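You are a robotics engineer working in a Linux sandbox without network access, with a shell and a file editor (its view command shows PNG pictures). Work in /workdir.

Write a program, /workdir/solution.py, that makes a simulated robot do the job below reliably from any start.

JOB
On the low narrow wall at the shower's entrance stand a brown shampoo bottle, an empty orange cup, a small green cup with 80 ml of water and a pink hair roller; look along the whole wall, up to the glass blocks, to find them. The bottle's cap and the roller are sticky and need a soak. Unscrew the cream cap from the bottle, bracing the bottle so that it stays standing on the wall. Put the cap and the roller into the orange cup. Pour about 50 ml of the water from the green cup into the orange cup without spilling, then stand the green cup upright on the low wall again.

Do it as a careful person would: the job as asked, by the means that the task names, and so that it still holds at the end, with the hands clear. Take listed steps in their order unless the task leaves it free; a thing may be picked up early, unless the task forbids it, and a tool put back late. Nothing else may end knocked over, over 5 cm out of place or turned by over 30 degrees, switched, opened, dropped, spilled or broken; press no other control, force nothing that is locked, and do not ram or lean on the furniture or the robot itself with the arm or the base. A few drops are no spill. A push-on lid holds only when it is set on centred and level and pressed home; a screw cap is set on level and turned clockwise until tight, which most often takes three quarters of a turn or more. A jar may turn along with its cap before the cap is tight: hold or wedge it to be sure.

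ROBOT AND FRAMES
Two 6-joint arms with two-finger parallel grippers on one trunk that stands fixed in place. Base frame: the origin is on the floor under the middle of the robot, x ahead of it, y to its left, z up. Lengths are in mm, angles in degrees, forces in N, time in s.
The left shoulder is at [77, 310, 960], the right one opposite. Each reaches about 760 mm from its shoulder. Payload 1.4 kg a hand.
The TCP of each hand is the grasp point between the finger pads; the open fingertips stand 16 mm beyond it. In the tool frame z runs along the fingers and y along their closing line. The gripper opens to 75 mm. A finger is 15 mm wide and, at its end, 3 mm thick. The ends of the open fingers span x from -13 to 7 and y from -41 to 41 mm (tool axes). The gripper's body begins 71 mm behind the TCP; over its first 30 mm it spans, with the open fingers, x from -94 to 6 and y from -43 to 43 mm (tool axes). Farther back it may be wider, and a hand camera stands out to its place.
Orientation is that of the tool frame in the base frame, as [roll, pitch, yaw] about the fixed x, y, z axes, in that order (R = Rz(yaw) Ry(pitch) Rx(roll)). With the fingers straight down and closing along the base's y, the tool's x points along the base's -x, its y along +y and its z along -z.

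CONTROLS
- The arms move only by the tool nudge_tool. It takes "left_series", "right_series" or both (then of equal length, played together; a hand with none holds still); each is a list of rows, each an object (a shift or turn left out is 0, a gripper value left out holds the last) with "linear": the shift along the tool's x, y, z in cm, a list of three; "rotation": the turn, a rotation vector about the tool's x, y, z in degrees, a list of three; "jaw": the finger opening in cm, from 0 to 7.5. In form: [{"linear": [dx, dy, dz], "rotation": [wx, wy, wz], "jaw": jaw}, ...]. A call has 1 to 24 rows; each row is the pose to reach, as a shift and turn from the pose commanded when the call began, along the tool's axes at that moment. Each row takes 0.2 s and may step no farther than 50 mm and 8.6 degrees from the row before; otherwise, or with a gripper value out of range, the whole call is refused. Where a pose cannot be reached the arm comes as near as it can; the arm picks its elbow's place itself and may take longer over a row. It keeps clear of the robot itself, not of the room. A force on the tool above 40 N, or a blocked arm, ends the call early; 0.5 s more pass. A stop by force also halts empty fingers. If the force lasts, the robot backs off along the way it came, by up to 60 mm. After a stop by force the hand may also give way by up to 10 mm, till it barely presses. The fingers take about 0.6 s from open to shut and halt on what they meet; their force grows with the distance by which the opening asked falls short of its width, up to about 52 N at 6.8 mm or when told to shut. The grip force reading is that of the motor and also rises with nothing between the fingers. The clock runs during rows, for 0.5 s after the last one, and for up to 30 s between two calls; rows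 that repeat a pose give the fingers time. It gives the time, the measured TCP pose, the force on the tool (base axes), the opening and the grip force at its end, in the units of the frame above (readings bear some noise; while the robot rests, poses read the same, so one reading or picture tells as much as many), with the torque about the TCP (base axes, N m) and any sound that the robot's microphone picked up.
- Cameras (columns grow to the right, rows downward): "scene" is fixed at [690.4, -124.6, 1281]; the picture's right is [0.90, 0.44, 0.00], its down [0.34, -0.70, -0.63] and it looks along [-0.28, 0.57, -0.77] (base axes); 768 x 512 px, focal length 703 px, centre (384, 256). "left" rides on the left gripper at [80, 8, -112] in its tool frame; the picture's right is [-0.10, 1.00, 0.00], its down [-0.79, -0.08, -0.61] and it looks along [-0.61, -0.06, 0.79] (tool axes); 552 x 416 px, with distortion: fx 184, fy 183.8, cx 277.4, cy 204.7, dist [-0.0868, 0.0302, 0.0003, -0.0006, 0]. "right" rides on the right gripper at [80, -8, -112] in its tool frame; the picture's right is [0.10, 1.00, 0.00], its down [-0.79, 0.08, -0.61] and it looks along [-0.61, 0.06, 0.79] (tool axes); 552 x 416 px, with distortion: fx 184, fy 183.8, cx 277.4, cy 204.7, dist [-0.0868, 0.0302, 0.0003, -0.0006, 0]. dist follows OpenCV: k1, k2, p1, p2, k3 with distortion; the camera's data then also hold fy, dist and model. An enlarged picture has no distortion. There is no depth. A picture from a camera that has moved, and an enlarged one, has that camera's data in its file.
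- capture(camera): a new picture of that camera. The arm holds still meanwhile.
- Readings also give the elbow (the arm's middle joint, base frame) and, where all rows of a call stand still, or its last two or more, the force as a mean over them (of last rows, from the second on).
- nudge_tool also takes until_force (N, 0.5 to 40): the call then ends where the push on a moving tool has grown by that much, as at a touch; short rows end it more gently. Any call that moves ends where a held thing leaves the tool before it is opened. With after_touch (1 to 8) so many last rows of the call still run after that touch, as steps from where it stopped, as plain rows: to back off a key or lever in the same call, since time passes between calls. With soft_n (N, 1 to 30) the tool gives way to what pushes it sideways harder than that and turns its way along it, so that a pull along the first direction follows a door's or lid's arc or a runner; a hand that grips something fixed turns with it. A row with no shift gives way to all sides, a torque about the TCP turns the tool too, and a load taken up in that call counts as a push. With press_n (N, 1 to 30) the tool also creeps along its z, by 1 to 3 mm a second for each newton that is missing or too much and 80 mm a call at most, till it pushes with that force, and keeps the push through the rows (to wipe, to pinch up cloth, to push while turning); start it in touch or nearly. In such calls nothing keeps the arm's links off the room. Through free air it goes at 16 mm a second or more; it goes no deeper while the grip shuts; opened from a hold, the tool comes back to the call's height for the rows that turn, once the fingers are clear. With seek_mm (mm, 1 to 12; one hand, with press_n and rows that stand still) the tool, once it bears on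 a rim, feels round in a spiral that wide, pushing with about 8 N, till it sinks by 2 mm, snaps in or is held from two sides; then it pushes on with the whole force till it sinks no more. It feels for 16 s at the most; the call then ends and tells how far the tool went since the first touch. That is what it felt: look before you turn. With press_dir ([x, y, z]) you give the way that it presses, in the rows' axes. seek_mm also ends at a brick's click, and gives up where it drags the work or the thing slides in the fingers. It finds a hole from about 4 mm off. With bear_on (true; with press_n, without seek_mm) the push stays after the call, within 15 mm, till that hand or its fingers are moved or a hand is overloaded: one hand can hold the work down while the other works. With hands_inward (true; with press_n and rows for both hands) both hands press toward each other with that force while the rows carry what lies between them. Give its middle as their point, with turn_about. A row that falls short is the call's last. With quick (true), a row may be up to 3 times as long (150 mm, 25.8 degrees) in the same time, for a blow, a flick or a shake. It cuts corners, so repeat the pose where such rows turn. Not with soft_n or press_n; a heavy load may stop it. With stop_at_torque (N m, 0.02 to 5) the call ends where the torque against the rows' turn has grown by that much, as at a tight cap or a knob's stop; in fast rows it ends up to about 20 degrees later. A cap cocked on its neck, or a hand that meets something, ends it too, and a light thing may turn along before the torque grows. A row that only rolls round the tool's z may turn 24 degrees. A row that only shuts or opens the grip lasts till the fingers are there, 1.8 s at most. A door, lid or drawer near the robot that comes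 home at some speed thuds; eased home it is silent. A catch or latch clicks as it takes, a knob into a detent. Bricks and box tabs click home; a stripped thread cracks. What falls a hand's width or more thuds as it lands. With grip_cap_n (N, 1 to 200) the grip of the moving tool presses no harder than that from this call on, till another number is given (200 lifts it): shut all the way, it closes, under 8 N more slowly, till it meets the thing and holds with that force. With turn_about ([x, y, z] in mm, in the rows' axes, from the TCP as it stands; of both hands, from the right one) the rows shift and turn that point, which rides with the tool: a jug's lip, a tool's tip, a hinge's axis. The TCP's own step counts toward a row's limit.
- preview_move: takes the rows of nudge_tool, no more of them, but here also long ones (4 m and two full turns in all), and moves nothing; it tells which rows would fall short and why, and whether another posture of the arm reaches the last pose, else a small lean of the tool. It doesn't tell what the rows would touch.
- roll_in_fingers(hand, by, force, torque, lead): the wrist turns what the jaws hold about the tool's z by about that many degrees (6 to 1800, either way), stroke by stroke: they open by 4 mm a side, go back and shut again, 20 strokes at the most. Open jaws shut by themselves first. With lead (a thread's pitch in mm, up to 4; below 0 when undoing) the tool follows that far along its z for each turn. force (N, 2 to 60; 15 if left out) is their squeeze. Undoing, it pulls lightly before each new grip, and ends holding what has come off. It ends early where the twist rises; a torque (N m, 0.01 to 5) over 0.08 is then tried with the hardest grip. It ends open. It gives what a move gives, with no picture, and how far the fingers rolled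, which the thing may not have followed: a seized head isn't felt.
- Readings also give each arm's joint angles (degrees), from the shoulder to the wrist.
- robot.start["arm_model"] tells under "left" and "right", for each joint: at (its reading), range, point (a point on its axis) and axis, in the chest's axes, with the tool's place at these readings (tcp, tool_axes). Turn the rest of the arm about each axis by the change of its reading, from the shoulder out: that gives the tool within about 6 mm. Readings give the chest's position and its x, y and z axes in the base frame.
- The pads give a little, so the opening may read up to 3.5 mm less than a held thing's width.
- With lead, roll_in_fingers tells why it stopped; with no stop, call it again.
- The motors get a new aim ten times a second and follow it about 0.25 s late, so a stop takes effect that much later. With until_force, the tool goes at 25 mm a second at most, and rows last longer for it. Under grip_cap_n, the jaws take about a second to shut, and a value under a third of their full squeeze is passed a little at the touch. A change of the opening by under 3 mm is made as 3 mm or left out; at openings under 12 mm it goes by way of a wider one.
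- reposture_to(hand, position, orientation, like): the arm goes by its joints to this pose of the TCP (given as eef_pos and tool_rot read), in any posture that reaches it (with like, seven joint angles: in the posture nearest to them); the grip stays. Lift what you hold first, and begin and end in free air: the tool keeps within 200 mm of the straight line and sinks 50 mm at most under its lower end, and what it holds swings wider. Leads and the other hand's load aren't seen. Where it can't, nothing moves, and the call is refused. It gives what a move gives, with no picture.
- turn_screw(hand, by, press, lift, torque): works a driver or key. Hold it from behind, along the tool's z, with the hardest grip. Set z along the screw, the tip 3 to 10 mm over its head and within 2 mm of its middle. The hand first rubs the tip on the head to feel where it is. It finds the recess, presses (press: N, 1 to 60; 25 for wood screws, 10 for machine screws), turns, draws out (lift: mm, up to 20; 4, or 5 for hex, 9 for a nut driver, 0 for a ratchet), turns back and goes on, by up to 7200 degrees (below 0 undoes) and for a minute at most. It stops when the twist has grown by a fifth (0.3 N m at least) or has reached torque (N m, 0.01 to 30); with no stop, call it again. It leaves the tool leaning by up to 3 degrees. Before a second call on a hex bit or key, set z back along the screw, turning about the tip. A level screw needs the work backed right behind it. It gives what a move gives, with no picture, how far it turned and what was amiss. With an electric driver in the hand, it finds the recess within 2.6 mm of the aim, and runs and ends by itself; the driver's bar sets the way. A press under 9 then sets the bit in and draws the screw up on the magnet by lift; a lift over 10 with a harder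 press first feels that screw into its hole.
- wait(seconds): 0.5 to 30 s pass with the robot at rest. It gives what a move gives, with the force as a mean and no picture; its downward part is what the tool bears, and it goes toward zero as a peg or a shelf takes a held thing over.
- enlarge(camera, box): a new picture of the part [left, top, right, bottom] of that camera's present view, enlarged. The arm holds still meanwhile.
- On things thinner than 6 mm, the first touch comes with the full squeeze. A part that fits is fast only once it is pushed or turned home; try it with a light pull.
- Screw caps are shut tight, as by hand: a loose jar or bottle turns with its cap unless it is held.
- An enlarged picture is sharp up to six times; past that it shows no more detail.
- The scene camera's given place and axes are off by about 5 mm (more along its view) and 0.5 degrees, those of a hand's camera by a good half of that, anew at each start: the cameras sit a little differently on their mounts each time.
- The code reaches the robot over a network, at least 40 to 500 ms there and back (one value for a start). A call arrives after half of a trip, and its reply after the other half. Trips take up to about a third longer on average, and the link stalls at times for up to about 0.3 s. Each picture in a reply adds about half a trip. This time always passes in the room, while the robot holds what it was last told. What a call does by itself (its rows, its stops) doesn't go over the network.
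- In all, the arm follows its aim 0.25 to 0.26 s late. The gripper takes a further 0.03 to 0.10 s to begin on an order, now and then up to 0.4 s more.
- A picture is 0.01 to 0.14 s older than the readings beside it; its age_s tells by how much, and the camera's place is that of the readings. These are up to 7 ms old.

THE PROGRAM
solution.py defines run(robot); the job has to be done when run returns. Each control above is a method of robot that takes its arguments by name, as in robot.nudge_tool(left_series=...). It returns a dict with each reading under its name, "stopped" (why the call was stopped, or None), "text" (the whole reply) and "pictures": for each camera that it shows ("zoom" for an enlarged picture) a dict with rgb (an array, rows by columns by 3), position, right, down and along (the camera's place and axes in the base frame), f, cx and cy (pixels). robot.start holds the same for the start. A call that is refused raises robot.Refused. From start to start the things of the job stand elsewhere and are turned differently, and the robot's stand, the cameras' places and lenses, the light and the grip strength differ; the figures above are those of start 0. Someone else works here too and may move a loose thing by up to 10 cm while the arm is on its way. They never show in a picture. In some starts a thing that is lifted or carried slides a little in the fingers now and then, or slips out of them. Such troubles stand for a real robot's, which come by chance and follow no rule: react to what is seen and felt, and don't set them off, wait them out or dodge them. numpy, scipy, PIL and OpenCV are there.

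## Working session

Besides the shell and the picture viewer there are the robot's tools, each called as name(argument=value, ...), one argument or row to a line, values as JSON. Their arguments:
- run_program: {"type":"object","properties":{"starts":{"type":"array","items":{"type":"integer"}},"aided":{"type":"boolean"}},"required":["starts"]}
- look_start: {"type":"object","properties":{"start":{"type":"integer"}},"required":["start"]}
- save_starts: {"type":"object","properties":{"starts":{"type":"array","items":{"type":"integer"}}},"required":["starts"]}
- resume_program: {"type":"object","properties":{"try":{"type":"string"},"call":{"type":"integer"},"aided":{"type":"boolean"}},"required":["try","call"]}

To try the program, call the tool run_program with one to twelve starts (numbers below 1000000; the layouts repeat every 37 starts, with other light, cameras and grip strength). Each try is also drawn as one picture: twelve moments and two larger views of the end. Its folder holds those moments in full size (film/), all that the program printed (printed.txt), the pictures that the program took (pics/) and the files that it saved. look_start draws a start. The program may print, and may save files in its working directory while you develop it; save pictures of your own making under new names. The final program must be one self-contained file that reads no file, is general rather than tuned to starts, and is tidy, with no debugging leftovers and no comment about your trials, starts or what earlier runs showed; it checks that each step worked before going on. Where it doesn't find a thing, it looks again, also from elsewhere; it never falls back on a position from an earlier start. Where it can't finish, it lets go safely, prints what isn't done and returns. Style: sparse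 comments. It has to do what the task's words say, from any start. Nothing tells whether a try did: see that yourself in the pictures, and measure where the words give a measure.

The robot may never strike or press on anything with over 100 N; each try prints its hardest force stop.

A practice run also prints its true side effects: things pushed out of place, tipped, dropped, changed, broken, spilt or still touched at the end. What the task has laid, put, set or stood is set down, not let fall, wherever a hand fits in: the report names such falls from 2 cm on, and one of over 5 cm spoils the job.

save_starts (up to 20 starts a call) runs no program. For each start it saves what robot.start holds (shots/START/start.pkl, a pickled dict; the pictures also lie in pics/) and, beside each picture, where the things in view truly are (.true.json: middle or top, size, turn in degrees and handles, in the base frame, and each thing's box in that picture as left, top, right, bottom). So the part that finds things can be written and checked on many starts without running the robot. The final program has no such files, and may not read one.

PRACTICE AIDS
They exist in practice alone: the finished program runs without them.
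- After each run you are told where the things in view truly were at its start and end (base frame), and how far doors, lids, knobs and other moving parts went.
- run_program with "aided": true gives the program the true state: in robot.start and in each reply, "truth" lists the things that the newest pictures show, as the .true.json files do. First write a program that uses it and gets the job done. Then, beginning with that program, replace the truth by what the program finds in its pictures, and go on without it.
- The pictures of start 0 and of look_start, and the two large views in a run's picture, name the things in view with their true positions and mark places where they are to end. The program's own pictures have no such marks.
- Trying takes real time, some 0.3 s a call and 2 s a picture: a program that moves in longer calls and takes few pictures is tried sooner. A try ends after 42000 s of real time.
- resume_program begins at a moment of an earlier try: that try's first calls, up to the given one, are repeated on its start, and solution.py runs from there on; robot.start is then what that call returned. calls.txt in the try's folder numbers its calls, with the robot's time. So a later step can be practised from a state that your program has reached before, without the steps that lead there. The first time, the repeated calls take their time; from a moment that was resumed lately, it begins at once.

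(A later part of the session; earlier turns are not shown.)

```bash
cd /workdir/dev; cat job.py
```

```text
PULL, THREAD = 4.0, 3.0
PORTION = 50.0


class Job:
    def __init__(self, robot):
        self.robot, self.room = robot, Room(robot)
        self.arms = self.left, self.right = [Arm(robot, self.room, side) for side in ("left", "right")]
        self.homes, self.full, self.upset = {}, None, False

    def other(self, arm):
        return self.right if arm is self.left else self.left

    def highest_first(self):
        return sorted(self.arms, key=lambda arm: -arm.place()[0][2])

    def park(self, arm, beside=None):
        """Take an arm away from the wall, the scene camera's sight of it, and the other arm at the angles beside."""
        def gaps(q):
            with supposing(self.other(arm), q=self.other(arm).q if beside is None else beside):
                return arm.clearance(q, thin=4)

        if arm.parked and (beside is None or gaps(arm.q) > 30):
            return
        outward = 1 if arm is self.left else -1
        swing, reach, height, pitch, roll = grid(
            np.arange(-50, 41, 15), (170, 220, 270), (880, 950, 1020), (90, 60), (-60, 0, 60)).T
        p = np.c_[arm.chain.base[:2] + reach[:, None] * aim(outward * swing, 0)[:, :2, 2], height]
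        goals = arm.solve(p, aim(outward * swing, pitch, roll))
        good = (arm.ease(goals) > 5) & (self.room.local(p)[:, 0] < WALL_END - 60)
        goals, swing = goals[good], swing[good]
        X, radii = arm.cloud(goals, thin=6)
        wall = self.room.spot(*grid(np.arange(-250, 250, 30), [0], (0, 100, 190)).T)
        sight = cKDTree(np.linspace(wall, self.room.eye.p, 30).reshape(-1, 3)).query(X)[0] - radii
        work = box_distance(self.room.local(X), (-330, -110, 0), (WALL_END, 110, 420)) - radii
        gap = np.minimum(arm.clearance(goals, thin=4), gaps(goals))
        arm.travel(goals, 3 * np.minimum(gap, 55) + np.minimum(sight.min(1), 60) + np.minimum(work.min(1), 80)
                   + np.minimum(swing, 0) - np.abs(goals - arm.q).sum(1) / 20)
        arm.parked = True

    def park_both(self):
        for arm in self.highest_first():
            self.park(arm)

    def view_from_above(self, arm, u, unlike=()):
        """Bring the hand's camera over that part of the wall, in a posture unlike the given ones."""
        self.park(self.other(arm))
        target = self.room.spot(u, 0, 60)
        along, across, height, heading, pitch, roll = grid(
            (-60, 0, 60), (0, 50), (250, 290), (-40, -20, 0, 20, 40), (50, 70, 90), (-50, 0, 50)).T
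        R = aim(bearing(target - arm.chain.base) + heading, pitch, roll)
        p = self.room.spot(u + along, across, height)
        goals = arm.solve(p, R)
        sight = unit(target - p - R @ CAMERA)[:, None] @ R @ [-0.2, 0, 0.98]
        good = (arm.ease(goals) > 6) & (sight[:, 0] > 0.85)
        goals, sight = goals[good], sight[good, 0]
        marks = np.minimum(arm.clearance(goals, thin=4) - 2 * arm.vagueness(), 30) + 100 * sight
        for q in unlike:
            marks += np.minimum(np.abs(goals - q).sum(1), 150) / 8
        arm.travel(goals, marks)

    def peer_into(self, name, slant):
        """Close views into a cup from the hands' cameras, that many degrees off its axis."""
        heading, pitch, height = grid(HEADINGS, np.array([88, 100, 110]) - slant, (260, 300)).T
        eye = self.room.things[name].p + height[:, None] * (UP - np.tan(np.radians(slant)) * aim(heading, 0)[..., 2])
        R = aim(heading, pitch)
        for arm in sorted(self.arms, key=lambda arm: arm.parked):
            goals = arm.solve(eye - R @ CAMERA, R)
            self.park(self.other(arm))
            goals = goals[arm.ease(goals) > 3]
            gaps = arm.clearance(goals, thin=2) if len(goals) else np.zeros(0)
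            if (gaps > 12).any():
                arm.travel(goals[gaps > 12], (np.minimum(gaps, 30) - np.abs(goals - arm.q).sum(1) / 8)[gaps > 12])
                yield arm.closeup(surface(self.room.things[name]))

    def get_bearings(self, arm):
        """Let an arm find out how it sits, by looking at the things from a few postures."""
        places = sorted(map(self.room.along, self.room.things.values()),
                        key=lambda u: np.linalg.norm(self.room.spot(u) - arm.chain.base))
        postures = []
        for u in np.resize(np.minimum(places[:2], 60), 4):
            self.view_from_above(arm, u, postures)
            postures.append(arm.q)
            arm.calibrate()
            matches = arm.look()[1]
            if len(postures) > 1 and sum(map(sound, matches.values())) > 1:
                return
        raise Trouble(f"the {arm.side} hand's camera does not make out the things")

    def survey(self, names):
        """Look with the scene camera. Where someone has moved a thing to is its place from then on."""
        before, seen = dict(self.room.things), self.room.survey(names)
        moved = {name: np.linalg.norm(self.room.things[name].p - before[name].p) for name in seen & before.keys()}
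        self.homes.update((name, self.room.things[name]) for name in self.homes if moved.get(name, 0) > 15)
        return seen, [name for name in moved if moved[name] > 8]

    def watch(self):
        seen, moved = self.survey(list(self.room.things))
        if moved:
            raise Trouble(f"moved: {', '.join(moved)}")
        return seen

    def find(self, names):
        """Make sure where things stand: by the scene camera, and failing that by the hands' cameras."""
        self.park_both()
        missing = set(names) - self.survey(names)[0]
        for u, arm in itertools.product((60, -60, 130, -170), self.arms):
            if missing and not arm.held and np.linalg.norm((self.room.spot(u) - arm.chain.base)[:2]) < 650:
                try:
                    self.view_from_above(arm, u)
                except NoWay:
                    continue
                view, matches = arm.look()
                missing -= {name for name, match in matches.items() if sound(match)}
                found = {name: self.room.search(view, name) for name in missing}
                self.room.things.update((name, thing) for name, thing in found.items() if thing)
                missing = {name for name, thing in found.items() if not thing}
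        if missing:
            raise Trouble(f"not found: {', '.join(missing)}")

    def stand_off(self, arm, p, R, height=205):
        """Angles for waiting over a pose, if may be with the whole hand above the tallest thing."""
        goals = arm.solve(p + np.arange(0, 200, 15)[:, None] * UP, np.tile(R, (14, 1, 1)))
        goals = goals[:max(1, np.argmin(np.r_[arm.ease(goals) > 1, False]))]
        lowest = self.room.local(arm.cloud(goals, thin=4)[0])[..., 2].min(1)
        return goals[np.argmax(np.minimum(lowest, height) + 3 * np.minimum(arm.clearance(goals, thin=2), 25))]

    def reach(self, arm, name, offset, R, opening, steepen=0.0):
        """Bring the open fingers round a thing, with their grasp point at that offset from its foot."""
        planned = self.room.things[name].p
        goal = lambda back: backed(self.room.things[name].p + offset, R, back, steepen)
        arm.jaw(opening)
        arm.travel(self.stand_off(arm, *goal(55)))
        self.watch()
        arm.look()
        arm.travel(arm.solve(*goal(55)), pace=18)
        self.watch()
        for back in 55, 25, 0:
            arm.way_out = opening, 55 - back, steepen
            arm.line(*goal(back), within=1.5 if back else 1)
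            match = arm.look()[1][name]
            if np.linalg.norm(self.room.things[name].p - planned) > 9 or (
                    not sound(match) and match.total > 40 and name not in self.watch()):
                raise Trouble(f"the {name} is not where it was")
        arm.line(*goal(0), within=1)

    def let_go(self, arm, opening):
        if arm.push:
            arm.bear_down(0)
        arm.held, arm.load = None, 0.0
        arm.jaw(opening)
        arm.droop = np.zeros(6)

    def withdraw(self, arm):
        """Open the fingers and draw them back the way they came."""
        opening, depth, steepen = arm.way_out
        self.let_go(arm, opening)
        path = arm.straight(arm.place(), backed(*arm.place(), depth, steepen))
        path = path[:max(2, np.argmin(np.r_[arm.ease(path) > -2, False]))]
        if not arm.allowed(path):
            self.park(self.other(arm))
        arm.way_out = None
        arm.follow(path, 10)

    def pick(self, name, grasp):
        arm, grip, heading, pitch = grasp
        self.park(self.other(arm), arm.solve(self.room.things[name].p + grip.height * UP, aim(heading, pitch)))
        self.reach(arm, name, grip.height * UP, aim(heading, pitch), grip.opening)
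        if abs(arm.jaw(0, grip.force) - grip.width + 1) > 5:
            raise Trouble(f"the fingers did not close on the {name} as they should")
        arm.held, arm.load, arm.width = self.room.things.pop(name).into(*arm.place()), grip.mass, arm.opening
        arm.held.p[1] = 0
        self.room.sighted.pop(name, None)
        arm.rise(HOVER, pace=3, within=1.5)
        arm.look()

    def put_down(self, arm):
        """Note the held thing as standing on the wall right under where it is."""
        thing = arm.held.out_of(*arm.place())
        self.room.things[thing.name] = Thing(thing.name, np.r_[thing.p[:2], WALL_HEIGHT],
                                             turn(bearing(thing.R[:, 0]) * UP), thing.parts)
        arm.held = None
        return thing.name

    def set_down(self, arm, foot, R):
        """Stand the held thing on the wall from just above, and draw the hand back."""
        for _ in range(2):
            arm.look()
            arm.line(*arm.upright_at(foot + HOVER * UP, R), pace=8, within=1.5)
        arm.line(*arm.upright_at(foot + 2 * UP, R), pace=3, within=1.5)
        arm.line(*arm.upright_at(foot - 2 * UP, R), pace=3)
        name = self.put_down(arm)
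        self.withdraw(arm)
        match = arm.look()[1][name]
        if name not in self.room.survey([name]) and not sound(match):
            raise Trouble(f"the {name} does not show where it was set down")

    def stand(self, arm, near, R):
        """Carry the held thing to a free part of the wall and set it down."""
        marks, feet, turns = plan_stand(arm, near, R, arm.way_out[0])
        k = arm.travel(arm.solve(feet + 20 * UP - turns @ arm.held.p, turns), marks, pace=12)
        self.watch()
        self.set_down(arm, feet[k], turns[k])

    def shift(self, shifts):
        for _, grasp, goal, yaw, lift, turn_at in shifts:
            arm = grasp.arm
            self.pick(goal.name, grasp)
            if lift > HOVER:
                arm.rise(lift - HOVER)
            way = (goal.p - arm.held.out_of(*arm.place()).p) * [1, 1, 0]
            arm.sweep(*shift_poses(arm.place(), way, yaw, turn_at), pace=10)
            self.set_down(arm, goal.p, aim(grasp.heading + yaw, grasp.pitch))

    def put_back(self, name):
        if astray(self.room.things[name], self.homes[name]):
            self.shift(plan_return(self.room, self.homes, name))

    def brace(self, holder, stance):
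        bottle = self.room.things["bottle"]
        p, R = brace_pose(bottle, *stance)
        self.park(self.other(holder), holder.solve(p, R))
        self.reach(holder, "bottle", p - bottle.p, R, 62, STEEPEN)
        if not 30 < holder.jaw(0, 30) < 47:
            raise Trouble("the fingers did not close on the bottle's flat sides")
        holder.bear_down(PRESS)

    def comes_away(self, turner, holder):
        """Try the cap with a light pull, and if it yields, with as much again."""
        height = lambda: turner.place()[0][2] - holder.place()[0][2]
        low, pull = height(), turner.give(-PULL)
        free_rise = turner.place(turner.q + pull)[0][2] - turner.place()[0][2]
        for pulls, share in (1, 0.25), (2, 0.8):
            turner.strain(pull)
            if height() - low < share * free_rise:
                turner.strain(-pulls * pull)
                return False
        return True

    def unscrew(self, turner, holder):
        """Turn the cap stroke by stroke till it comes away."""
        sweep, pitch, first = plan_stroke(turner, self.room.things["bottle"], 0.5)
        if sweep < 20:
            raise Trouble("there is no room to turn the cap")
        self.reach(turner, "bottle", CAP_GRIP * UP, aim(first, pitch), 44)
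        for turned in range(sweep, 1100, sweep):
            if abs(turner.jaw(0, 40) - 30) > 4:
                raise Trouble("the fingers did not close on the cap")
            self.room.cap_tight, turner.width = False, turner.opening
            cap = Thing("cap", turner.place()[0] - (CAP_GRIP - CAP_FOOT) * UP).into(*turner.place())
            for part in np.array_split(np.arange(sweep // 5), sweep // 55 + 1):
                turner.sweep(*shift_poses(turner.place(), len(part) * THREAD / 72 * UP, 5 * len(part), (0, 1)), pace=20)
            if self.comes_away(turner, holder) and turner.grips():
                turner.held, self.room.things["bottle"].parts = cap, SHAPES["bottle"][:1]
                return
            self.let_go(turner, 42)
            grasp = lambda: self.room.things["bottle"].p + (CAP_GRIP + THREAD * min(turned / 360, 1)) * UP
            turner.sweep(np.tile(grasp(), (13, 1)), aim(first + np.linspace(sweep, 0, 13), pitch), pace=25)
            turner.look()
            turner.line(grasp(), aim(first, pitch), within=1.2)
        raise Trouble("the cap does not come off")

    def open_bottle(self):
        for enough in 4, 0.3, 0.3:
            shifts, holder, stance = plan_opening(self.room, self.homes, enough)
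            if not shifts:
                break
            self.shift(shifts)
        turner = self.other(holder)
        self.brace(holder, stance)
        self.unscrew(turner, holder)
        turner.travel(self.stand_off(turner, *turner.place(), 270), pace=15)
        turner.look()
        self.withdraw(holder)

    def put_in(self, arm, floor):
        """Lower what the hand holds into the orange cup, as deep as the fingers fit, and let it go."""
        self.park(self.other(arm))
        self.watch()
        cup = self.room.things["orange"]
        plans = plan_dip(arm, floor, (0, -5, 5, -10, 10, -20, 20, -30, 30))
        goals = np.array([arm.solve(p + rise * UP, R) for _, p, R, rise in plans]).reshape(-1, 6)
        marks = np.array([plan[0] for plan in plans]) - np.abs(goals - arm.q).sum(1) / 100
        _, p, R, rise = plans[arm.travel(goals, marks)]
        self.watch()
        for k in 1, 0.5, 0:
            arm.look()
            arm.line(p + self.room.things["orange"].p - cup.p + k * rise * UP, R, pace=8, within=1)
        self.let_go(arm, arm.opening + 6)
        arm.way_out = None
        arm.rise(rise)

    def in_cup(self, name):
        return any(shows_inside(view, self.room.things["orange"], name) for view in self.peer_into("orange", 0))

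    def soak(self, name, floor):
        """Get a thing into the orange cup, onto what lies there up to that height, and see that it is in."""
        arm = next((arm for arm in self.arms if arm.held), None)
        if not arm:
            if name not in self.room.things:
                if self.in_cup(name):
                    return
                self.find([name])
            shifts, grasp = plan_access(self.room, self.homes, name, functools.partial(plan_drop, self.room, name, floor))
            self.shift(shifts)
            self.pick(name, grasp)
            arm = grasp.arm
        self.put_in(arm, floor)
        if not self.in_cup(name):
            raise Trouble(f"the {name} does not show in the orange cup")

    def soak_cap(self):
        if len(self.room.things["bottle"].parts) > 1:
            self.open_bottle()
        self.soak("cap", 2)

    def soak_roller(self):
        self.put_back("bottle")
        self.soak("roller", 24)

    def measure(self):
        """Millilitres in the green cup."""
        self.find(["green"])
        from_afar = self.room.scene(self.room.eye.frame(surface(self.room.things["green"])))
        for view in itertools.chain([from_afar], self.peer_into("green", 28)):
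            cup = self.room.things["green"].copy()
            (match,), _ = fit(view, [cup], [standing(cup, 10)], self.room.things.values(), reaches=(8, 5, 3, 2, 1, 1))
            level = sound(match) and waterline(view, cup)
            if level:
                return water(level)
        raise Trouble("the water in the green cup does not show")

    def tip(self, volume, keep):
        """Pour from the green cup, which holds that volume, all but what it is to keep, and stand it down again."""
        first, last = tilt_to_keep(volume) - 11, tilt_to_keep(keep)
        shifts, (grasp, heading, way) = plan_access(self.room, self.homes, "green",
                                                    functools.partial(plan_pour, self.room, last))
        self.shift(shifts)
        arm, place = grasp.arm, self.room.things["green"].p
        self.pick("green", grasp)

        def poses(tilts):
            R = arm.upright_at(place, aim(heading, grasp.pitch))[1]
            return pour_poses(arm.held, self.room.things["orange"], R, aim(heading + way, 0)[:, 2], np.array(tilts))

        arm.travel(arm.solve(*poses([0]))[0], pace=12)
        self.watch()
        arm.look()
        arm.sweep(*poses(np.linspace(0, first, 12)), pace=10)
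        self.watch()
        arm.look()
        arm.line(*(part[0] for part in poses([first])), within=1)
        path = arm.solve(*poses(pour_tilts(first, last)))
        if not arm.allowed(path):
            raise Trouble("the hand can't tip the green cup far enough")
        arm.send(path)
        arm.sweep(*poses(np.linspace(first, 0, 12)), pace=10)
        arm.look()
        self.stand(arm, place, aim(grasp.heading, grasp.pitch))

    def pour(self):
        for _ in range(3):
            volume = self.measure()
            self.full = self.full or volume
            if self.full - volume > PORTION - 8:
                return
            self.tip(volume, self.full - PORTION)
        raise Trouble("too little water has gone into the orange cup")

    def start(self):
        if self.room.R is None and not self.room.locate_wall():
            for arm in self.arms:
                arm.rise(60)
            raise Trouble("the wall is not in sight")
        self.room.survey(STANDING)
        for arm in self.right, self.left:
            arm.calibrate()
            arm.look()
            self.park(arm)
        self.room.things, self.room.sighted = {}, {}
        self.find(STANDING)
        for arm in self.right, self.left:
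            self.get_bearings(arm)
        self.homes = {name: self.room.things[name] for name in ("bottle", "orange")}

    def tidy(self):
        self.empty_hands()
        for name in self.homes:
            self.put_back(name)
        self.find([*self.homes, "green"])
        if any(astray(self.room.things[name], home) for name, home in self.homes.items()):
            raise Trouble("the bottle or the orange cup is out of its place")

    def empty_hands(self, keep=None):
        for arm in self.highest_first():
            if arm.held and not arm.grips():
                if arm.held.out_of(*arm.place()).p[2] < WALL_HEIGHT + 25:
                    self.put_down(arm)
                else:
                    self.let_go(arm, 60)
                    arm.way_out = None
            if arm.way_out and not arm.held:
                self.withdraw(arm)
        for arm in self.arms:
            if arm.held and arm.held.name != keep:
                p, R = arm.place()
                level = arm.upright_at(p, R)[1]
                arm.line(p + 30 * UP * (np.linalg.norm(turn_of(level @ R.T)) > 10), level, pace=20)
                arm.look()
                self.stand(arm, np.r_[arm.held.out_of(*arm.place()).p[:2], WALL_HEIGHT], level)

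    def recover(self):
        """Get the hands off the things, empty but for the cap, and see where everything stands now."""
        reply = self.robot.wait(seconds=1)
        for arm in self.arms:
            arm.read(reply)
        if self.homes:
            self.survey(list(self.room.things))
            self.empty_hands(keep="cap")
            if not any(arm.held for arm in self.arms):
                with contextlib.suppress(Trouble):
                    self.find(list(self.room.things))
        self.upset = False

    def attempt(self, step):
        """Do a step; after a mishap put things right and try again. Returns whether it worked."""
        for _ in range(6):
            try:
                if self.upset:
                    self.recover()
                step()
                return True
            except (Trouble, self.robot.Refused) as trouble:
                self.upset = True
                print(f"Trouble: {trouble}")
        return False

    def leave(self):
        """Take the hands away, whatever has become of the job."""
        if self.room.R is not None:
            self.empty_hands()
            self.park_both()


def run(robot):
    job = Job(robot)
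    steps = {"find the things": job.start, "unscrew the cap and put it into the orange cup": job.soak_cap,
             "put the roller into the orange cup": job.soak_roller, "pour the water and stand the green cup down": job.pour}
    undone = list(itertools.dropwhile(lambda name: job.attempt(steps[name]), steps))
    if job.homes and not job.attempt(job.tidy):
        undone.append("put the bottle and the orange cup back")
    job.upset = False
    if not job.attempt(job.leave):
        undone.append("take the hands away")
    print("Not done: " + "; ".join(undone) if undone else "Done.")
```

```bash
cd /workdir/dev; cat spy.py e8.py ed.py pic.py t12.py; ls /workdir /workdir/*/ | head -80
```

```text
import pickle, time, traceback, sys
np.set_printoptions(precision=1, suppress=True, linewidth=200)
NM={'green':'dosing cup','roller':'heated roller','orange':'rinsing cup','bottle':'shampoo bottle','cap':'shampoo bottle cap'}
class Spy:
    def __init__(s,robot):
        s.r=robot; s.start=robot.start; s.Refused=robot.Refused; s.log=[]; s.truth={}; s.note(robot.start); s.t=0
    def note(s,o):
        for t in o.get('truth',[]) or []: s.truth[t['name']]=t
        if 't' in o: s.t=o['t']
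    def __getattr__(s,name):
        def call(**kw):
            o=getattr(s.r,name)(**kw); s.note(o)
            e=dict(o)
            if e.get('pictures'): e['pictures']={k:{**p,'rgb':cv2.imencode('.png',p['rgb'])[1]} for k,p in e['pictures'].items()}
            s.log.append((name,kw,e))
            if o.get('stopped') or 'short' in o.get('text','') or 'sound' in o.get('text','') or 'heard' in o.get('text',''): print('  !!',len(s.log),name,o.get('stopped'),[l for l in o['text'].split('\n') if 'short' in l or 'sound' in l or 'heard' in l])
            return o
        return call
    def T(s,k):
        t=s.truth.get(NM[k]); return t and f"{k}{[int(x) for x in t['centre']]} y{t['yaw']:.0f} t{t['tilt']}"+''.join(f' {a}={b}' for a,b in t.items() if a not in('name','centre','size','yaw','tilt','foot_top_z'))
    def save(s): pickle.dump((s.start,s.log),open('log.pkl','wb')); pickle.dump(VIEWS,open('views.pkl','wb'))
def trace(cls,name,show):
    f=getattr(cls,name)
    def g(self,*a,**k):
        t=time.process_time(); o=f(self,*a,**k); print(f'[{len(SPY.log)} {SPY.t:.0f}s cpu{time.process_time()-t:.1f}] {getattr(self,"side","")[:1]} {name}',show(self,o,*a,**k)); return o
    setattr(cls,name,g)
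def _look(self,o):
    return (f'held {self.held_match.share:.2f}/{self.held_match.hits} {self.held.p} {self.held.R[:,2]*57.3} ' if self.held else '')+' '.join(f'{k[0]}{m.share:.2f}/{m.hits}' for k,m in o[1].items())+f' vague {self.vagueness():.1f}'
def overlay(self,view):
    VIEWS.append((len(SPY.log),view.p,view.R,np.packbits(view.free>0.5),[(t.name,t.p,t.R,len(t.parts)) for t in list(self.room.things.values())+([self.held.out_of(*self.place())] if self.held else [])]))
VIEWS=[]
_l=Arm.look
def look(self):
    a=self.place(); b={k:t.p for k,t in self.room.things.items()}; o=_l(self)
    overlay(self,o[0]); print(f'[{len(SPY.log)} {SPY.t:.0f}s] {self.side[0]} look',_look(self,o),'jump',difference(self.place(),a),'things',' '.join(f'{np.linalg.norm(t.p-b[k]):.1f}' for k,t in self.room.things.items())); return o
Arm.look=look
import builtins
_OUT=open('trace.txt','w')
def print(*a,**k): builtins.print(*a,file=_OUT,flush=True)
trace(Arm,'calibrate',lambda s,o:(s.mount,round(s.mount_match,2)))
trace(Arm,'travel',lambda s,o,goal,*a,**k:f'q {goal[o].round()} err {np.round(s.q-goal[o],2).tolist()}')
trace(Arm,'line',lambda s,o,p,R,**k:f'{p} miss {difference(s.place(),(p,R))} F {s.force}')
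trace(Arm,'jaw',lambda s,o,*a:f'{a} {o}')
trace(Job,'survey',lambda s,o,names:f'unseen {set(names)-o[0] or ""} moved {o[1] or ""}')
def spied(body):
    def run(robot):
        global SPY
        SPY=Spy(robot)
        try: body(SPY)
        except Exception: print(traceback.format_exc()); builtins.print(traceback.format_exc()[-500:])
        finally: SPY.save()
    return run
import io,os
class _P(pickle.Pickler):
    def persistent_id(s,o):
        if isinstance(o,Spy): return 'robot'
        if isinstance(o,type) and o.__module__==__name__: return o.__name__
class _U(pickle.Unpickler):
    def persistent_load(s,i): return SPY if i=='robot' else globals()[i]
def checkpoint(job):
    with supposing(job.room.eye,maps={},rgb=None,hsv=None,raw=None,near=None): _P(open(f'ck{BASE+len(SPY.log)}.pkl','wb')).dump(job)
BASE=0
def restore(run,call):
    global BASE
    BASE=call; SPY.log+=[]; return _U(open(f'/workdir/runs/{run}/ck{call}.pkl','rb')).load()
def _ck(name):
    f=getattr(Job,name)
    def g(self,*a,**k):
        o=f(self,*a,**k); checkpoint(self); print(f'CK {BASE+len(SPY.log)} after {name}'); return o
    setattr(Job,name,g)
for _n in 'start','pick','set_down','put_in','open_bottle','brace': _ck(_n)
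G=lambda g:f'{g.arm.side[0]}{g.grip.width}/{g.heading:.0f}/{g.pitch:.0f}'
trace(Job,'pick',lambda s,o,n,g:f'{n} {G(g)} {SPY.T(n)}')
trace(Job,'set_down',lambda s,o,*a:' '.join(str(SPY.T(n)) for n in s.room.things))
trace(Job,'brace',lambda s,o,h,st:f'{np.round(st)} {SPY.T("bottle")}')
trace(Job,'comes_away',lambda s,o,t,h:f'{o} {t.opening} {SPY.T("bottle")} {SPY.T("cap")}')
trace(Job,'in_cup',lambda s,o,n:f'{n} {o} {SPY.T(n)}')
trace(Job,'measure',lambda s,o:builtins.print(f'ml {o:.1f}') or f'{o:.1f}')
trace(Job,'recover',lambda s,o:' '.join(str(SPY.T(n)) for n in s.room.things))
_p=print
def print(*a,**k):
    _p(*a)
    if a and str(a[0]).startswith(('Trouble','Done','Not done')): builtins.print(len(SPY.log),*[str(x)[:110] for x in a])
run=spied(run)
class Ed:
    def __init__(s,f): s.f=f; s.s=open(f).read()
    def rep(s,a,b,n=1):
        assert s.s.count(a)==n,(s.s.count(a),a); s.s=s.s.replace(a,b); return s
    def cut(s,a,b,new):
        i=s.s.index(a); j=s.s.index(b,i) if b else len(s.s); s.s=s.s[:i]+new+s.s[j:]; return s
    def __enter__(s): return s
    def __exit__(s,t,*a):
        if t is None: open(s.f,'w').write(s.s)
import pickle,sys,cv2,numpy as np
d=sys.argv[1]; import glob; d=glob.glob('/workdir/runs/'+d+'*')[0]
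start,log=pickle.load(open(d+'/log.pkl','rb')); ims=[]
for a in sys.argv[2:]:
    n,*box=map(int,a.split(','))
    p=list(log[n-1][2]['pictures'].values())[0]; im=cv2.imdecode(p['rgb'],1)[...,::-1]
    if box: im=im[box[1]:box[3],box[0]:box[2]]
    ims.append(cv2.resize(im,None,fx=400/im.shape[0],fy=400/im.shape[0],interpolation=cv2.INTER_CUBIC))
cv2.imwrite('/tmp/p.png',np.hstack(ims))
import pickle,glob,sys,numpy as np
for d in sorted(glob.glob('/workdir/runs/'+sys.argv[1]+'*')):
    start,log=pickle.load(open(d+'/log.pkl','rb')); T={}; t0=0
    for i,(n,kw,o) in enumerate(log):
        B=dict(T)
        for t in o.get('truth',[]) or []: T[t['name']]=t
        if n=='nudge_tool' and 'dosing cup' in B and B['dosing cup']['tilt']>15 and T['dosing cup']['tilt']>15 and log[i-1][0]=='preview_move':
            s=[k for k in kw if 'series' in k][0]; rot=[np.linalg.norm(r['rotation']) for r in kw[s]]; f=lambda X,k:(X[k]['centre'],X[k]['tilt'])
            print(d[-11:],i+1,'rows',len(rot),'peak',round(max(rot)),'dt',round(o['t']-t0,1),'green',f(B,'dosing cup'),f(T,'dosing cup'),'orange',f(B,'rinsing cup'),f(T,'rinsing cup'),'roller',f(B,'heated roller'),f(T,'heated roller'))
        t0=o.get('t',t0)
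/workdir:
__pycache__
ana.py
dev
mont.py
pics
runs
shots
solution.py
start0

/workdir/__pycache__/:
solution.cpython-313.pyc

/workdir/dev/:
arm.py
base.py
e1.py
e10.py
e11.py
e12.py
e13.py
e14.py
e15.py
e16.py
e2.py
e3.py
e4.py
e5.py
e6.py
e7.py
e8.py
e9.py
ed.py
exp.txt
fit.py
flex.pkl
geo.py
job.py
kin.py
mk.sh
mock.py
old
pic.py
plan.py
replay.py
room.py
self3.pkl
self5.pkl
shapefit.py
sheet.py
spy.py
t1.py
t10.py
t11.py
t12.py
t2.py
t3.py
t33.py
t4.py
t5.py
t6.py
t7.py
t8.py
t9.py
t_all.py
t_arms.py
t_ax.py
t_br.py
t_ck.py
t_dbg.py
t_find.py
t_flex.py
t_flex2.py
t_fric.py
t_hand.py
t_k.py
t_lay.py
t_mock1.py
t_reach.py
```

```bash
cd /workdir/runs; ls -d 038*; d=$(ls -d 038*start1); grep -nE "pick|set_down|brace|!!|in_cup|Trouble|recover|measure|held" $d/trace.txt | tail -32 | cut -c1-220; cat ../dev/replay.py ../dev/t_ck.py
```

```text
038_start0
038_start1
038_start18
038_start29
038_start33
038_start7
66:[105 144s cpu1.4]  brace [ 70.  25. 130.  31.] bottle[341, 255, 521] y-109 t0
109:[190 286s] l look held 1.00/16 [-3.   0.1 17.1] [  9.9  -0.2 -56.4] o0.91/20 g0.00/0 r0.00/0 b0.62/8 vague 2.8 jump [-0.3 -0.3 -0.3  0.2  0.   0.2] things 0.0 0.0 0.0 0.0
116:[202 310s] l look held 1.00/18 [-2.1 -0.1 14. ] [  9.5  -0.6 -56.5] o0.86/38 g0.70/19 r1.00/47 b0.64/56 vague 1.5 jump [-0.   0.1 -2.3  0.1 -0.1 -0.1] things 0.9 0.0 1.0 1.7
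118:[206 314s] l look held 1.00/17 [-2.1 -0.1 14. ] [  9.5  -0.6 -56.5] o0.84/37 g0.67/18 r1.00/47 b0.59/55 vague 1.1 jump [-0.2 -0.4 -0.2  0.  -0.1 -0.1] things 0.2 0.0 0.7 0.5
120:[211 319s] l look held 1.00/16 [-2.1 -0.1 14. ] [  9.5  -0.6 -56.5] o0.83/40 g0.68/19 r0.90/46 b0.63/59 vague 1.0 jump [-0.2 -0.2 -0.2  0.1  0.1 -0.1] things 0.5 0.0 0.4 0.5
127:[219 327s cpu0.3]  in_cup cap True cap[342, 68, 461] y-45 t90
143:[258 377s] l look held 0.98/47 [16.4  0.4 61.3] [-15.2   0.6 -55.2] o0.95/93 g0.17/1 b0.00/0 vague 1.2 jump [ 0.   0.4 -0.2  0.   0.   0.1] things 1.2 0.0 0.0
144:CK 258 after pick
145:[258 377s cpu1.5]  pick roller l37/220/74 roller[353, -13, 476] y17 t0
149:[263 381s] l look held 0.94/47 [17.2  0.4 59.4] [-13.9   0.1 -55.6] o0.95/58 g0.83/60 b0.00/0 vague 1.5 jump [-0.7  0.2  0.1  0.1  0.2  0. ] things 1.9 0.9 0.0
151:[267 385s] l look held 0.98/47 [17.4  0.1 59. ] [-14.2   0.2 -55.5] o0.98/61 g0.82/63 b0.89/8 vague 1.3 jump [ 0.2  0.4 -0.2  0.   0.  -0.1] things 0.3 0.2 0.0
153:[273 391s] l look held 0.71/32 [16.2  0.3 57.4] [ -9.4  -0.2 -56.5] o0.97/68 g0.76/74 b0.00/0 vague 1.2 jump [-0.3  0.1  0.2  0.   0.1  0. ] things 0.4 0.3 0.0
160:[284 405s cpu0.3]  in_cup roller True roller[354, 83, 505] y26 t8
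163:[289 413s cpu0.5]  measure 61.6
179:[322 451s] l look held 0.76/51 [-1.  -0.8 79.5] [ -0.3   0.3 -57.3] g0.66/69 b0.00/0 vague 1.3 jump [ 0.1 -0.  -0.1 -0.  -0.   0. ] things 0.4 0.0
180:CK 322 after pick
181:[322 451s cpu1.4]  pick orange l66/330/90 orange[350, 77, 494] y57 t0
182:[324 453s] l look held 0.79/54 [-1.4 -0.2 79.8] [ -0.1   0.2 -57.3] g0.82/90 b0.00/0 vague 1.3 jump [ 0.3 -0.2  0.1 -0.  -0.1 -0.1] things 0.7 0.0
184:[329 458s] l look held 0.81/55 [-1.2 -0.6 79.7] [ -0.2   0.2 -57.3] g0.79/87 b0.00/0 vague 1.3 jump [-0.1  0.1 -0.1  0.  -0.  -0. ] things 0.6 0.0
190:CK 341 after set_down
191:[341 470s cpu0.7]  set_down green[350, 168, 470] y0 t0 bottle[344, 254, 521] y-109 t0 orange[361, 53, 488] y57 t0
207:[368 500s] l look held 0.54/25 [-8.4  0.  42.5] [  9.9  -0.1 -56.4] b0.00/0 o0.83/71 vague 1.2 jump [-0.1  0.1  0.1  0.   0.   0. ] things 0.0 0.3
208:CK 368 after pick
209:[368 500s cpu1.4]  pick green l58/350/100 green[350, 168, 475] y0 t0
212:[375 517s] l look held 0.39/20 [-8.4  0.  42.5] [  9.9  -0.1 -56.4] b1.00/56 o1.00/106 vague 1.4 jump [ 1.4 -1.1 -0.1 -0.2 -0.2  0.1] things 1.4 0.5
214:[379 524s] l look held 0.33/15 [-8.4  0.  42.5] [  9.9  -0.1 -56.4] b0.90/99 o0.80/81 vague 1.3 jump [-0.3  0.2 -0.5  0.3  0.1  0. ] things 2.1 0.7
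216:[387 539s] l look held 0.64/30 [-16.2   1.   56.1] [ 15.3  -0.9 -55.2] b1.00/56 o0.98/108 vague 1.2 jump [ 0.5 -0.1  0.3 -0.2 -0.1  0. ] things 1.8 0.6
219:[392 549s] l look held 0.76/34 [-19.8   0.8  56.7] [ 17.3  -1.2 -54.6] b0.64/44 o0.92/77 vague 1.3 jump [-0.5  0.4  0.6 -0.2  0.2  0.1] things 1.6 2.7
221:[394 551s] l look held 0.67/30 [-16.1   2.3  57.7] [ 14.2  -2.5 -55.5] b0.57/28 o0.98/83 vague 1.3 jump [-0.6 -0.1  0.6  0.1  0.1 -0. ] things 0.0 0.5
227:CK 404 after set_down
228:[404 563s cpu0.7]  set_down bottle[344, 254, 521] y-109 t0 orange[360, 53, 488] y56 t0 green[349, 170, 470] y-2 t0
231:[409 571s cpu0.5]  measure 9.2
import sys,pickle,os,glob,cv2,copy
d=glob.glob('/workdir/runs/'+sys.argv[1]+'*')[0]
src=open(sys.argv[2] if len(sys.argv)>2 else d+'/solution.py').read()
start,log=pickle.load(open(d+'/log.pkl','rb'))
os.makedirs('/tmp/replay',exist_ok=True); os.chdir('/tmp/replay')
class Refused(Exception): pass
class R:
    Refused=Refused; start=start; i=0
    def __getattr__(s,name):
        def call(**kw):
            n,k,o=log[s.i]; s.i+=1
            assert n==name,(s.i,n,name)
            o=dict(o)
            if o.get('pictures'): o['pictures']={c:{**p,'rgb':cv2.imdecode(p['rgb'],1)} for c,p in o['pictures'].items()}
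            return o
        return call
G={'__name__':'solution'}; exec(compile(src,'solution.py','exec'),G); G['run'](R())
import sys,os
os.chdir('/tmp/replay'); __name__='solution'
exec(open('/workdir/solution.py').read()); print=builtins.print
class R0: start={}; Refused=Exception
SPY=Spy(R0)
```

```bash
cd /workdir/runs; d=$(ls -d 038*start0); tail -60 $d/trace.txt | cut -c1-220; cat $d/printed.txt | tail -30
```

```text
[767 1232s cpu2.1]  recover green[518, 295, 470] y142 t0 orange[112, 703, 31] y-175 t86 bottle[648, 447, 521] y-46 t0
[769 1234s cpu0.0] l travel q [ 27. -10. 141.  22.  -2.  -0.] err [-0.43, 0.51, -1.31, 0.62, 0.6, -0.22]
[770 1234s cpu0.2]  survey unseen {'orange'} moved 
[772 1239s cpu0.0] l travel q [  6.  47. 100.  15.  -2.   0.] err [1.19, -3.02, 3.24, 1.01, -1.85, 0.94]
[773 1239s] l look g0.83/35 o0.00/0 b0.78/31 vague 1.9 jump [ 0.7  1.3  0.1  0.1 -0.  -0.1] things 0.5 0.0 1.2
[775 1243s cpu0.0] l travel q [  2.  48. 110.  10. -17.  45.] err [0.11, -0.97, 1.7, -0.41, -0.26, 0.41]
[776 1243s] l look g0.80/37 o0.00/0 b0.80/87 vague 1.6 jump [ 0.1  0.6  0.6  0.1 -0.   0. ] things 0.7 0.0 0.3
[779 1252s cpu0.0] l travel q [ 15.  55.  86.  22.  -4. -46.] err [-0.45, 3.13, -2.55, 0.38, 0.52, -0.57]
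[780 1252s] l look g1.00/41 o0.00/0 b0.76/39 vague 1.8 jump [ 0.7 -1.  -1.  -0.2 -0.1 -0.1] things 1.1 0.0 0.8
[783 1260s cpu0.0] l travel q [-32.  30. 137.  -1.   9.  17.] err [1.85, -6.08, 2.56, 1.17, -1.68, 2.32]
[784 1260s] l look g0.93/37 o0.00/0 b0.81/70 vague 1.8 jump [-1.7 -0.4  0.7 -0.   0.1  0.2] things 0.7 0.0 1.8
Trouble: something holds the left arm back
[788 1268s cpu0.2]  survey unseen {'orange'} moved 
[790 1270s cpu0.0] l travel q [ 27. -10. 141.  22.  -2.  -0.] err [-0.43, 0.63, -1.26, 0.19, 0.58, -0.45]
[791 1270s cpu0.2]  survey unseen {'orange'} moved 
[793 1275s cpu0.0] l travel q [  6.  47. 100.  15.  -2.  -0.] err [1.29, -3.43, 3.58, 1.2, -1.85, 0.78]
[794 1275s] l look g0.83/35 o0.00/0 b0.78/31 vague 1.9 jump [ 0.9  1.2 -0.2  0.2 -0.  -0. ] things 0.6 0.0 1.0
[796 1279s cpu0.0] l travel q [  2.  48. 110.  10. -17.  45.] err [0.22, -0.97, 1.34, -0.23, -0.58, 0.96]
[797 1279s] l look g0.78/36 o0.00/0 b0.81/89 vague 1.6 jump [-0.3  0.4  0.6  0.1 -0.1  0. ] things 0.4 0.0 0.6
[800 1287s cpu0.0] l travel q [ 15.  55.  85.  22.  -4. -46.] err [-0.44, 3.01, -2.73, 0.51, 0.32, -0.38]
[801 1287s] l look g1.00/39 o0.00/0 b0.76/39 vague 1.8 jump [ 0.8 -1.1 -0.6 -0.2 -0.1 -0.1] things 1.1 0.0 1.0
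[804 1296s cpu0.0] l travel q [-32.  30. 137.  -1.   9.  17.] err [1.98, -6.33, 2.89, 1.05, -1.65, 1.78]
[805 1296s] l look g0.95/38 o0.00/0 b0.80/68 vague 1.8 jump [-1.5 -0.3  0.5 -0.   0.1  0.2] things 0.7 0.0 1.5
[807 1302s cpu2.2]  recover green[518, 295, 470] y142 t0 orange[112, 703, 31] y-175 t86 bottle[648, 447, 521] y-46 t0
[809 1304s cpu0.0] l travel q [ 27. -10. 141.  22.  -2.  -0.] err [-0.24, 0.56, -1.2, 0.16, 0.48, -0.27]
[810 1304s cpu0.2]  survey unseen {'orange'} moved 
[812 1308s cpu0.0] l travel q [  6.  47. 100.  15.  -2.  -0.] err [1.12, -3.51, 3.96, 0.26, -1.54, 1.02]
[813 1308s] l look g0.86/36 o0.00/0 b0.76/31 vague 1.9 jump [ 0.8  1.1 -0.5  0.1  0.   0. ] things 0.8 0.0 1.0
[815 1313s cpu0.0] l travel q [  2.  48. 110.  10. -17.  45.] err [0.3, -0.78, 0.63, 0.81, -0.87, 0.56]
[816 1313s] l look g0.85/39 o0.00/0 b0.80/88 vague 1.6 jump [-0.   0.4  0.8  0.1 -0.  -0. ] things 0.4 0.0 0.2
[819 1321s cpu0.0] l travel q [ 15.  55.  86.  22.  -4. -46.] err [-0.3, 3.14, -2.65, 0.21, 0.47, -0.32]
[820 1321s] l look g1.00/39 o0.00/0 b0.76/39 vague 1.8 jump [ 0.4 -0.9 -0.9 -0.2 -0.  -0.2] things 1.0 0.0 0.6
[823 1330s cpu0.0] l travel q [-32.  30. 137.  -1.   9.  17.] err [1.9, -6.72, 3.39, 0.8, -1.44, 1.91]
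[824 1330s] l look g0.88/35 o0.00/0 b0.81/68 vague 1.9 jump [-1.2 -0.3 -0.1 -0.1  0.1  0.2] things 0.5 0.0 1.2
Trouble: something holds the left arm back
[828 1337s cpu0.2]  survey unseen {'orange'} moved 
[830 1340s cpu0.0] l travel q [ 26. -10. 141.  22.  -2.  -0.] err [-0.31, 0.55, -0.9, 0.28, 0.3, -0.52]
[831 1340s cpu0.2]  survey unseen {'orange'} moved 
[833 1344s cpu0.0] l travel q [  6.  47. 100.  15.  -2.  -0.] err [1.08, -3.22, 3.32, 0.94, -1.45, 1.05]
[834 1344s] l look g0.83/35 o0.00/0 b0.78/32 vague 1.9 jump [ 0.8  1.1 -0.4  0.1  0.  -0.1] things 0.7 0.0 1.3
[836 1348s cpu0.0] l travel q [  2.  48. 110.  10. -17.  45.] err [0.34, -1.04, 1.63, -0.08, -0.76, 0.41]
[837 1348s] l look g0.83/38 o0.00/0 b0.82/89 vague 1.6 jump [-0.7  0.4  1.4  0.1 -0.1  0. ] things 0.7 0.0 0.9
[840 1357s cpu0.0] l travel q [ 15.  55.  85.  22.  -4. -46.] err [-0.52, 2.78, -2.04, 0.04, 0.33, -0.23]
[841 1357s] l look g1.00/41 o0.00/0 b0.75/38 vague 1.8 jump [ 1.2 -1.  -0.9 -0.1 -0.1 -0.1] things 1.4 0.0 1.0
[844 1365s cpu0.0] l travel q [-32.  30. 137.  -1.   9.  17.] err [1.96, -6.22, 2.95, 0.87, -1.5, 1.68]
[845 1365s] l look g0.93/37 o0.00/0 b0.80/67 vague 1.9 jump [-1.2 -0.4 -0.4 -0.1  0.1  0.2] things 0.4 0.0 1.3
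[847 1371s cpu2.0]  recover green[518, 295, 470] y142 t0 orange[112, 703, 31] y-175 t86 bottle[648, 447, 521] y-46 t0
[849 1373s cpu0.0] l travel q [ 27. -10. 141.  22.  -2.  -0.] err [0.03, 0.3, -0.93, 0.25, 0.26, -0.15]
[850 1373s cpu0.1]  survey unseen {'orange'} moved 
[852 1378s cpu0.0] l travel q [  6.  47. 100.  16.  -2.   0.] err [1.01, -2.77, 3.34, 0.33, -1.48, 0.97]
[853 1378s] l look g0.83/35 o0.00/0 b0.78/32 vague 1.9 jump [ 0.6  1.1 -0.4  0.1  0.  -0. ] things 0.6 0.0 0.9
[855 1382s cpu0.0] l travel q [  2.  48. 110.  11. -17.  45.] err [0.34, -0.78, 0.8, 0.84, -0.61, 0.43]
[856 1382s] l look g0.80/37 o0.00/0 b0.82/89 vague 1.6 jump [-0.3  0.5  1.3  0.1 -0.1 -0. ] things 0.6 0.0 0.6
[859 1390s cpu0.0] l travel q [ 15.  55.  85.  23.  -4. -46.] err [-0.33, 2.68, -2.14, -0.03, 0.41, -0.15]
[860 1390s] l look g1.00/38 o0.00/0 b0.75/39 vague 1.8 jump [ 0.6 -1.1 -0.6 -0.1 -0.  -0.2] things 1.2 0.0 0.9
[863 1399s cpu0.0] l travel q [-32.  30. 137.  -1.   9.  17.] err [2.18, -6.04, 2.73, 1.1, -1.97, 2.08]
[864 1399s] l look g0.90/36 o0.00/0 b0.80/69 vague 1.8 jump [-1.2 -0.   0.3 -0.1  0.1  0.1] things 0.5 0.0 0.9
Trouble: something holds the left arm back
[868 1407s cpu0.0] l travel q [ 26. -10. 141.  22.  -2.  -0.] err [-0.21, 0.37, -0.95, 0.01, 0.48, -0.21]
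Not done: put the roller into the orange cup; pour the water and stand the green cup down; put the bottle and the orange cup back
97 Trouble: moved: roller
182 Trouble: the left arm was stopped: stopped in row 2 (left hand): the held thing left the tool; the commanded p
493 Trouble: the roller does not show in the orange cup
518 Trouble: something holds the left arm back
545 Trouble: something holds the left arm back
572 Trouble: something holds the left arm back
599 Trouble: something holds the left arm back
626 Trouble: something holds the left arm back
666 Trouble: something holds the left arm back
706 Trouble: something holds the left arm back
746 Trouble: something holds the left arm back
786 Trouble: something holds the left arm back
826 Trouble: something holds the left arm back
866 Trouble: something holds the left arm back
868 Not done: put the roller into the orange cup; pour the water and stand the green cup down; put the bottle and 
```

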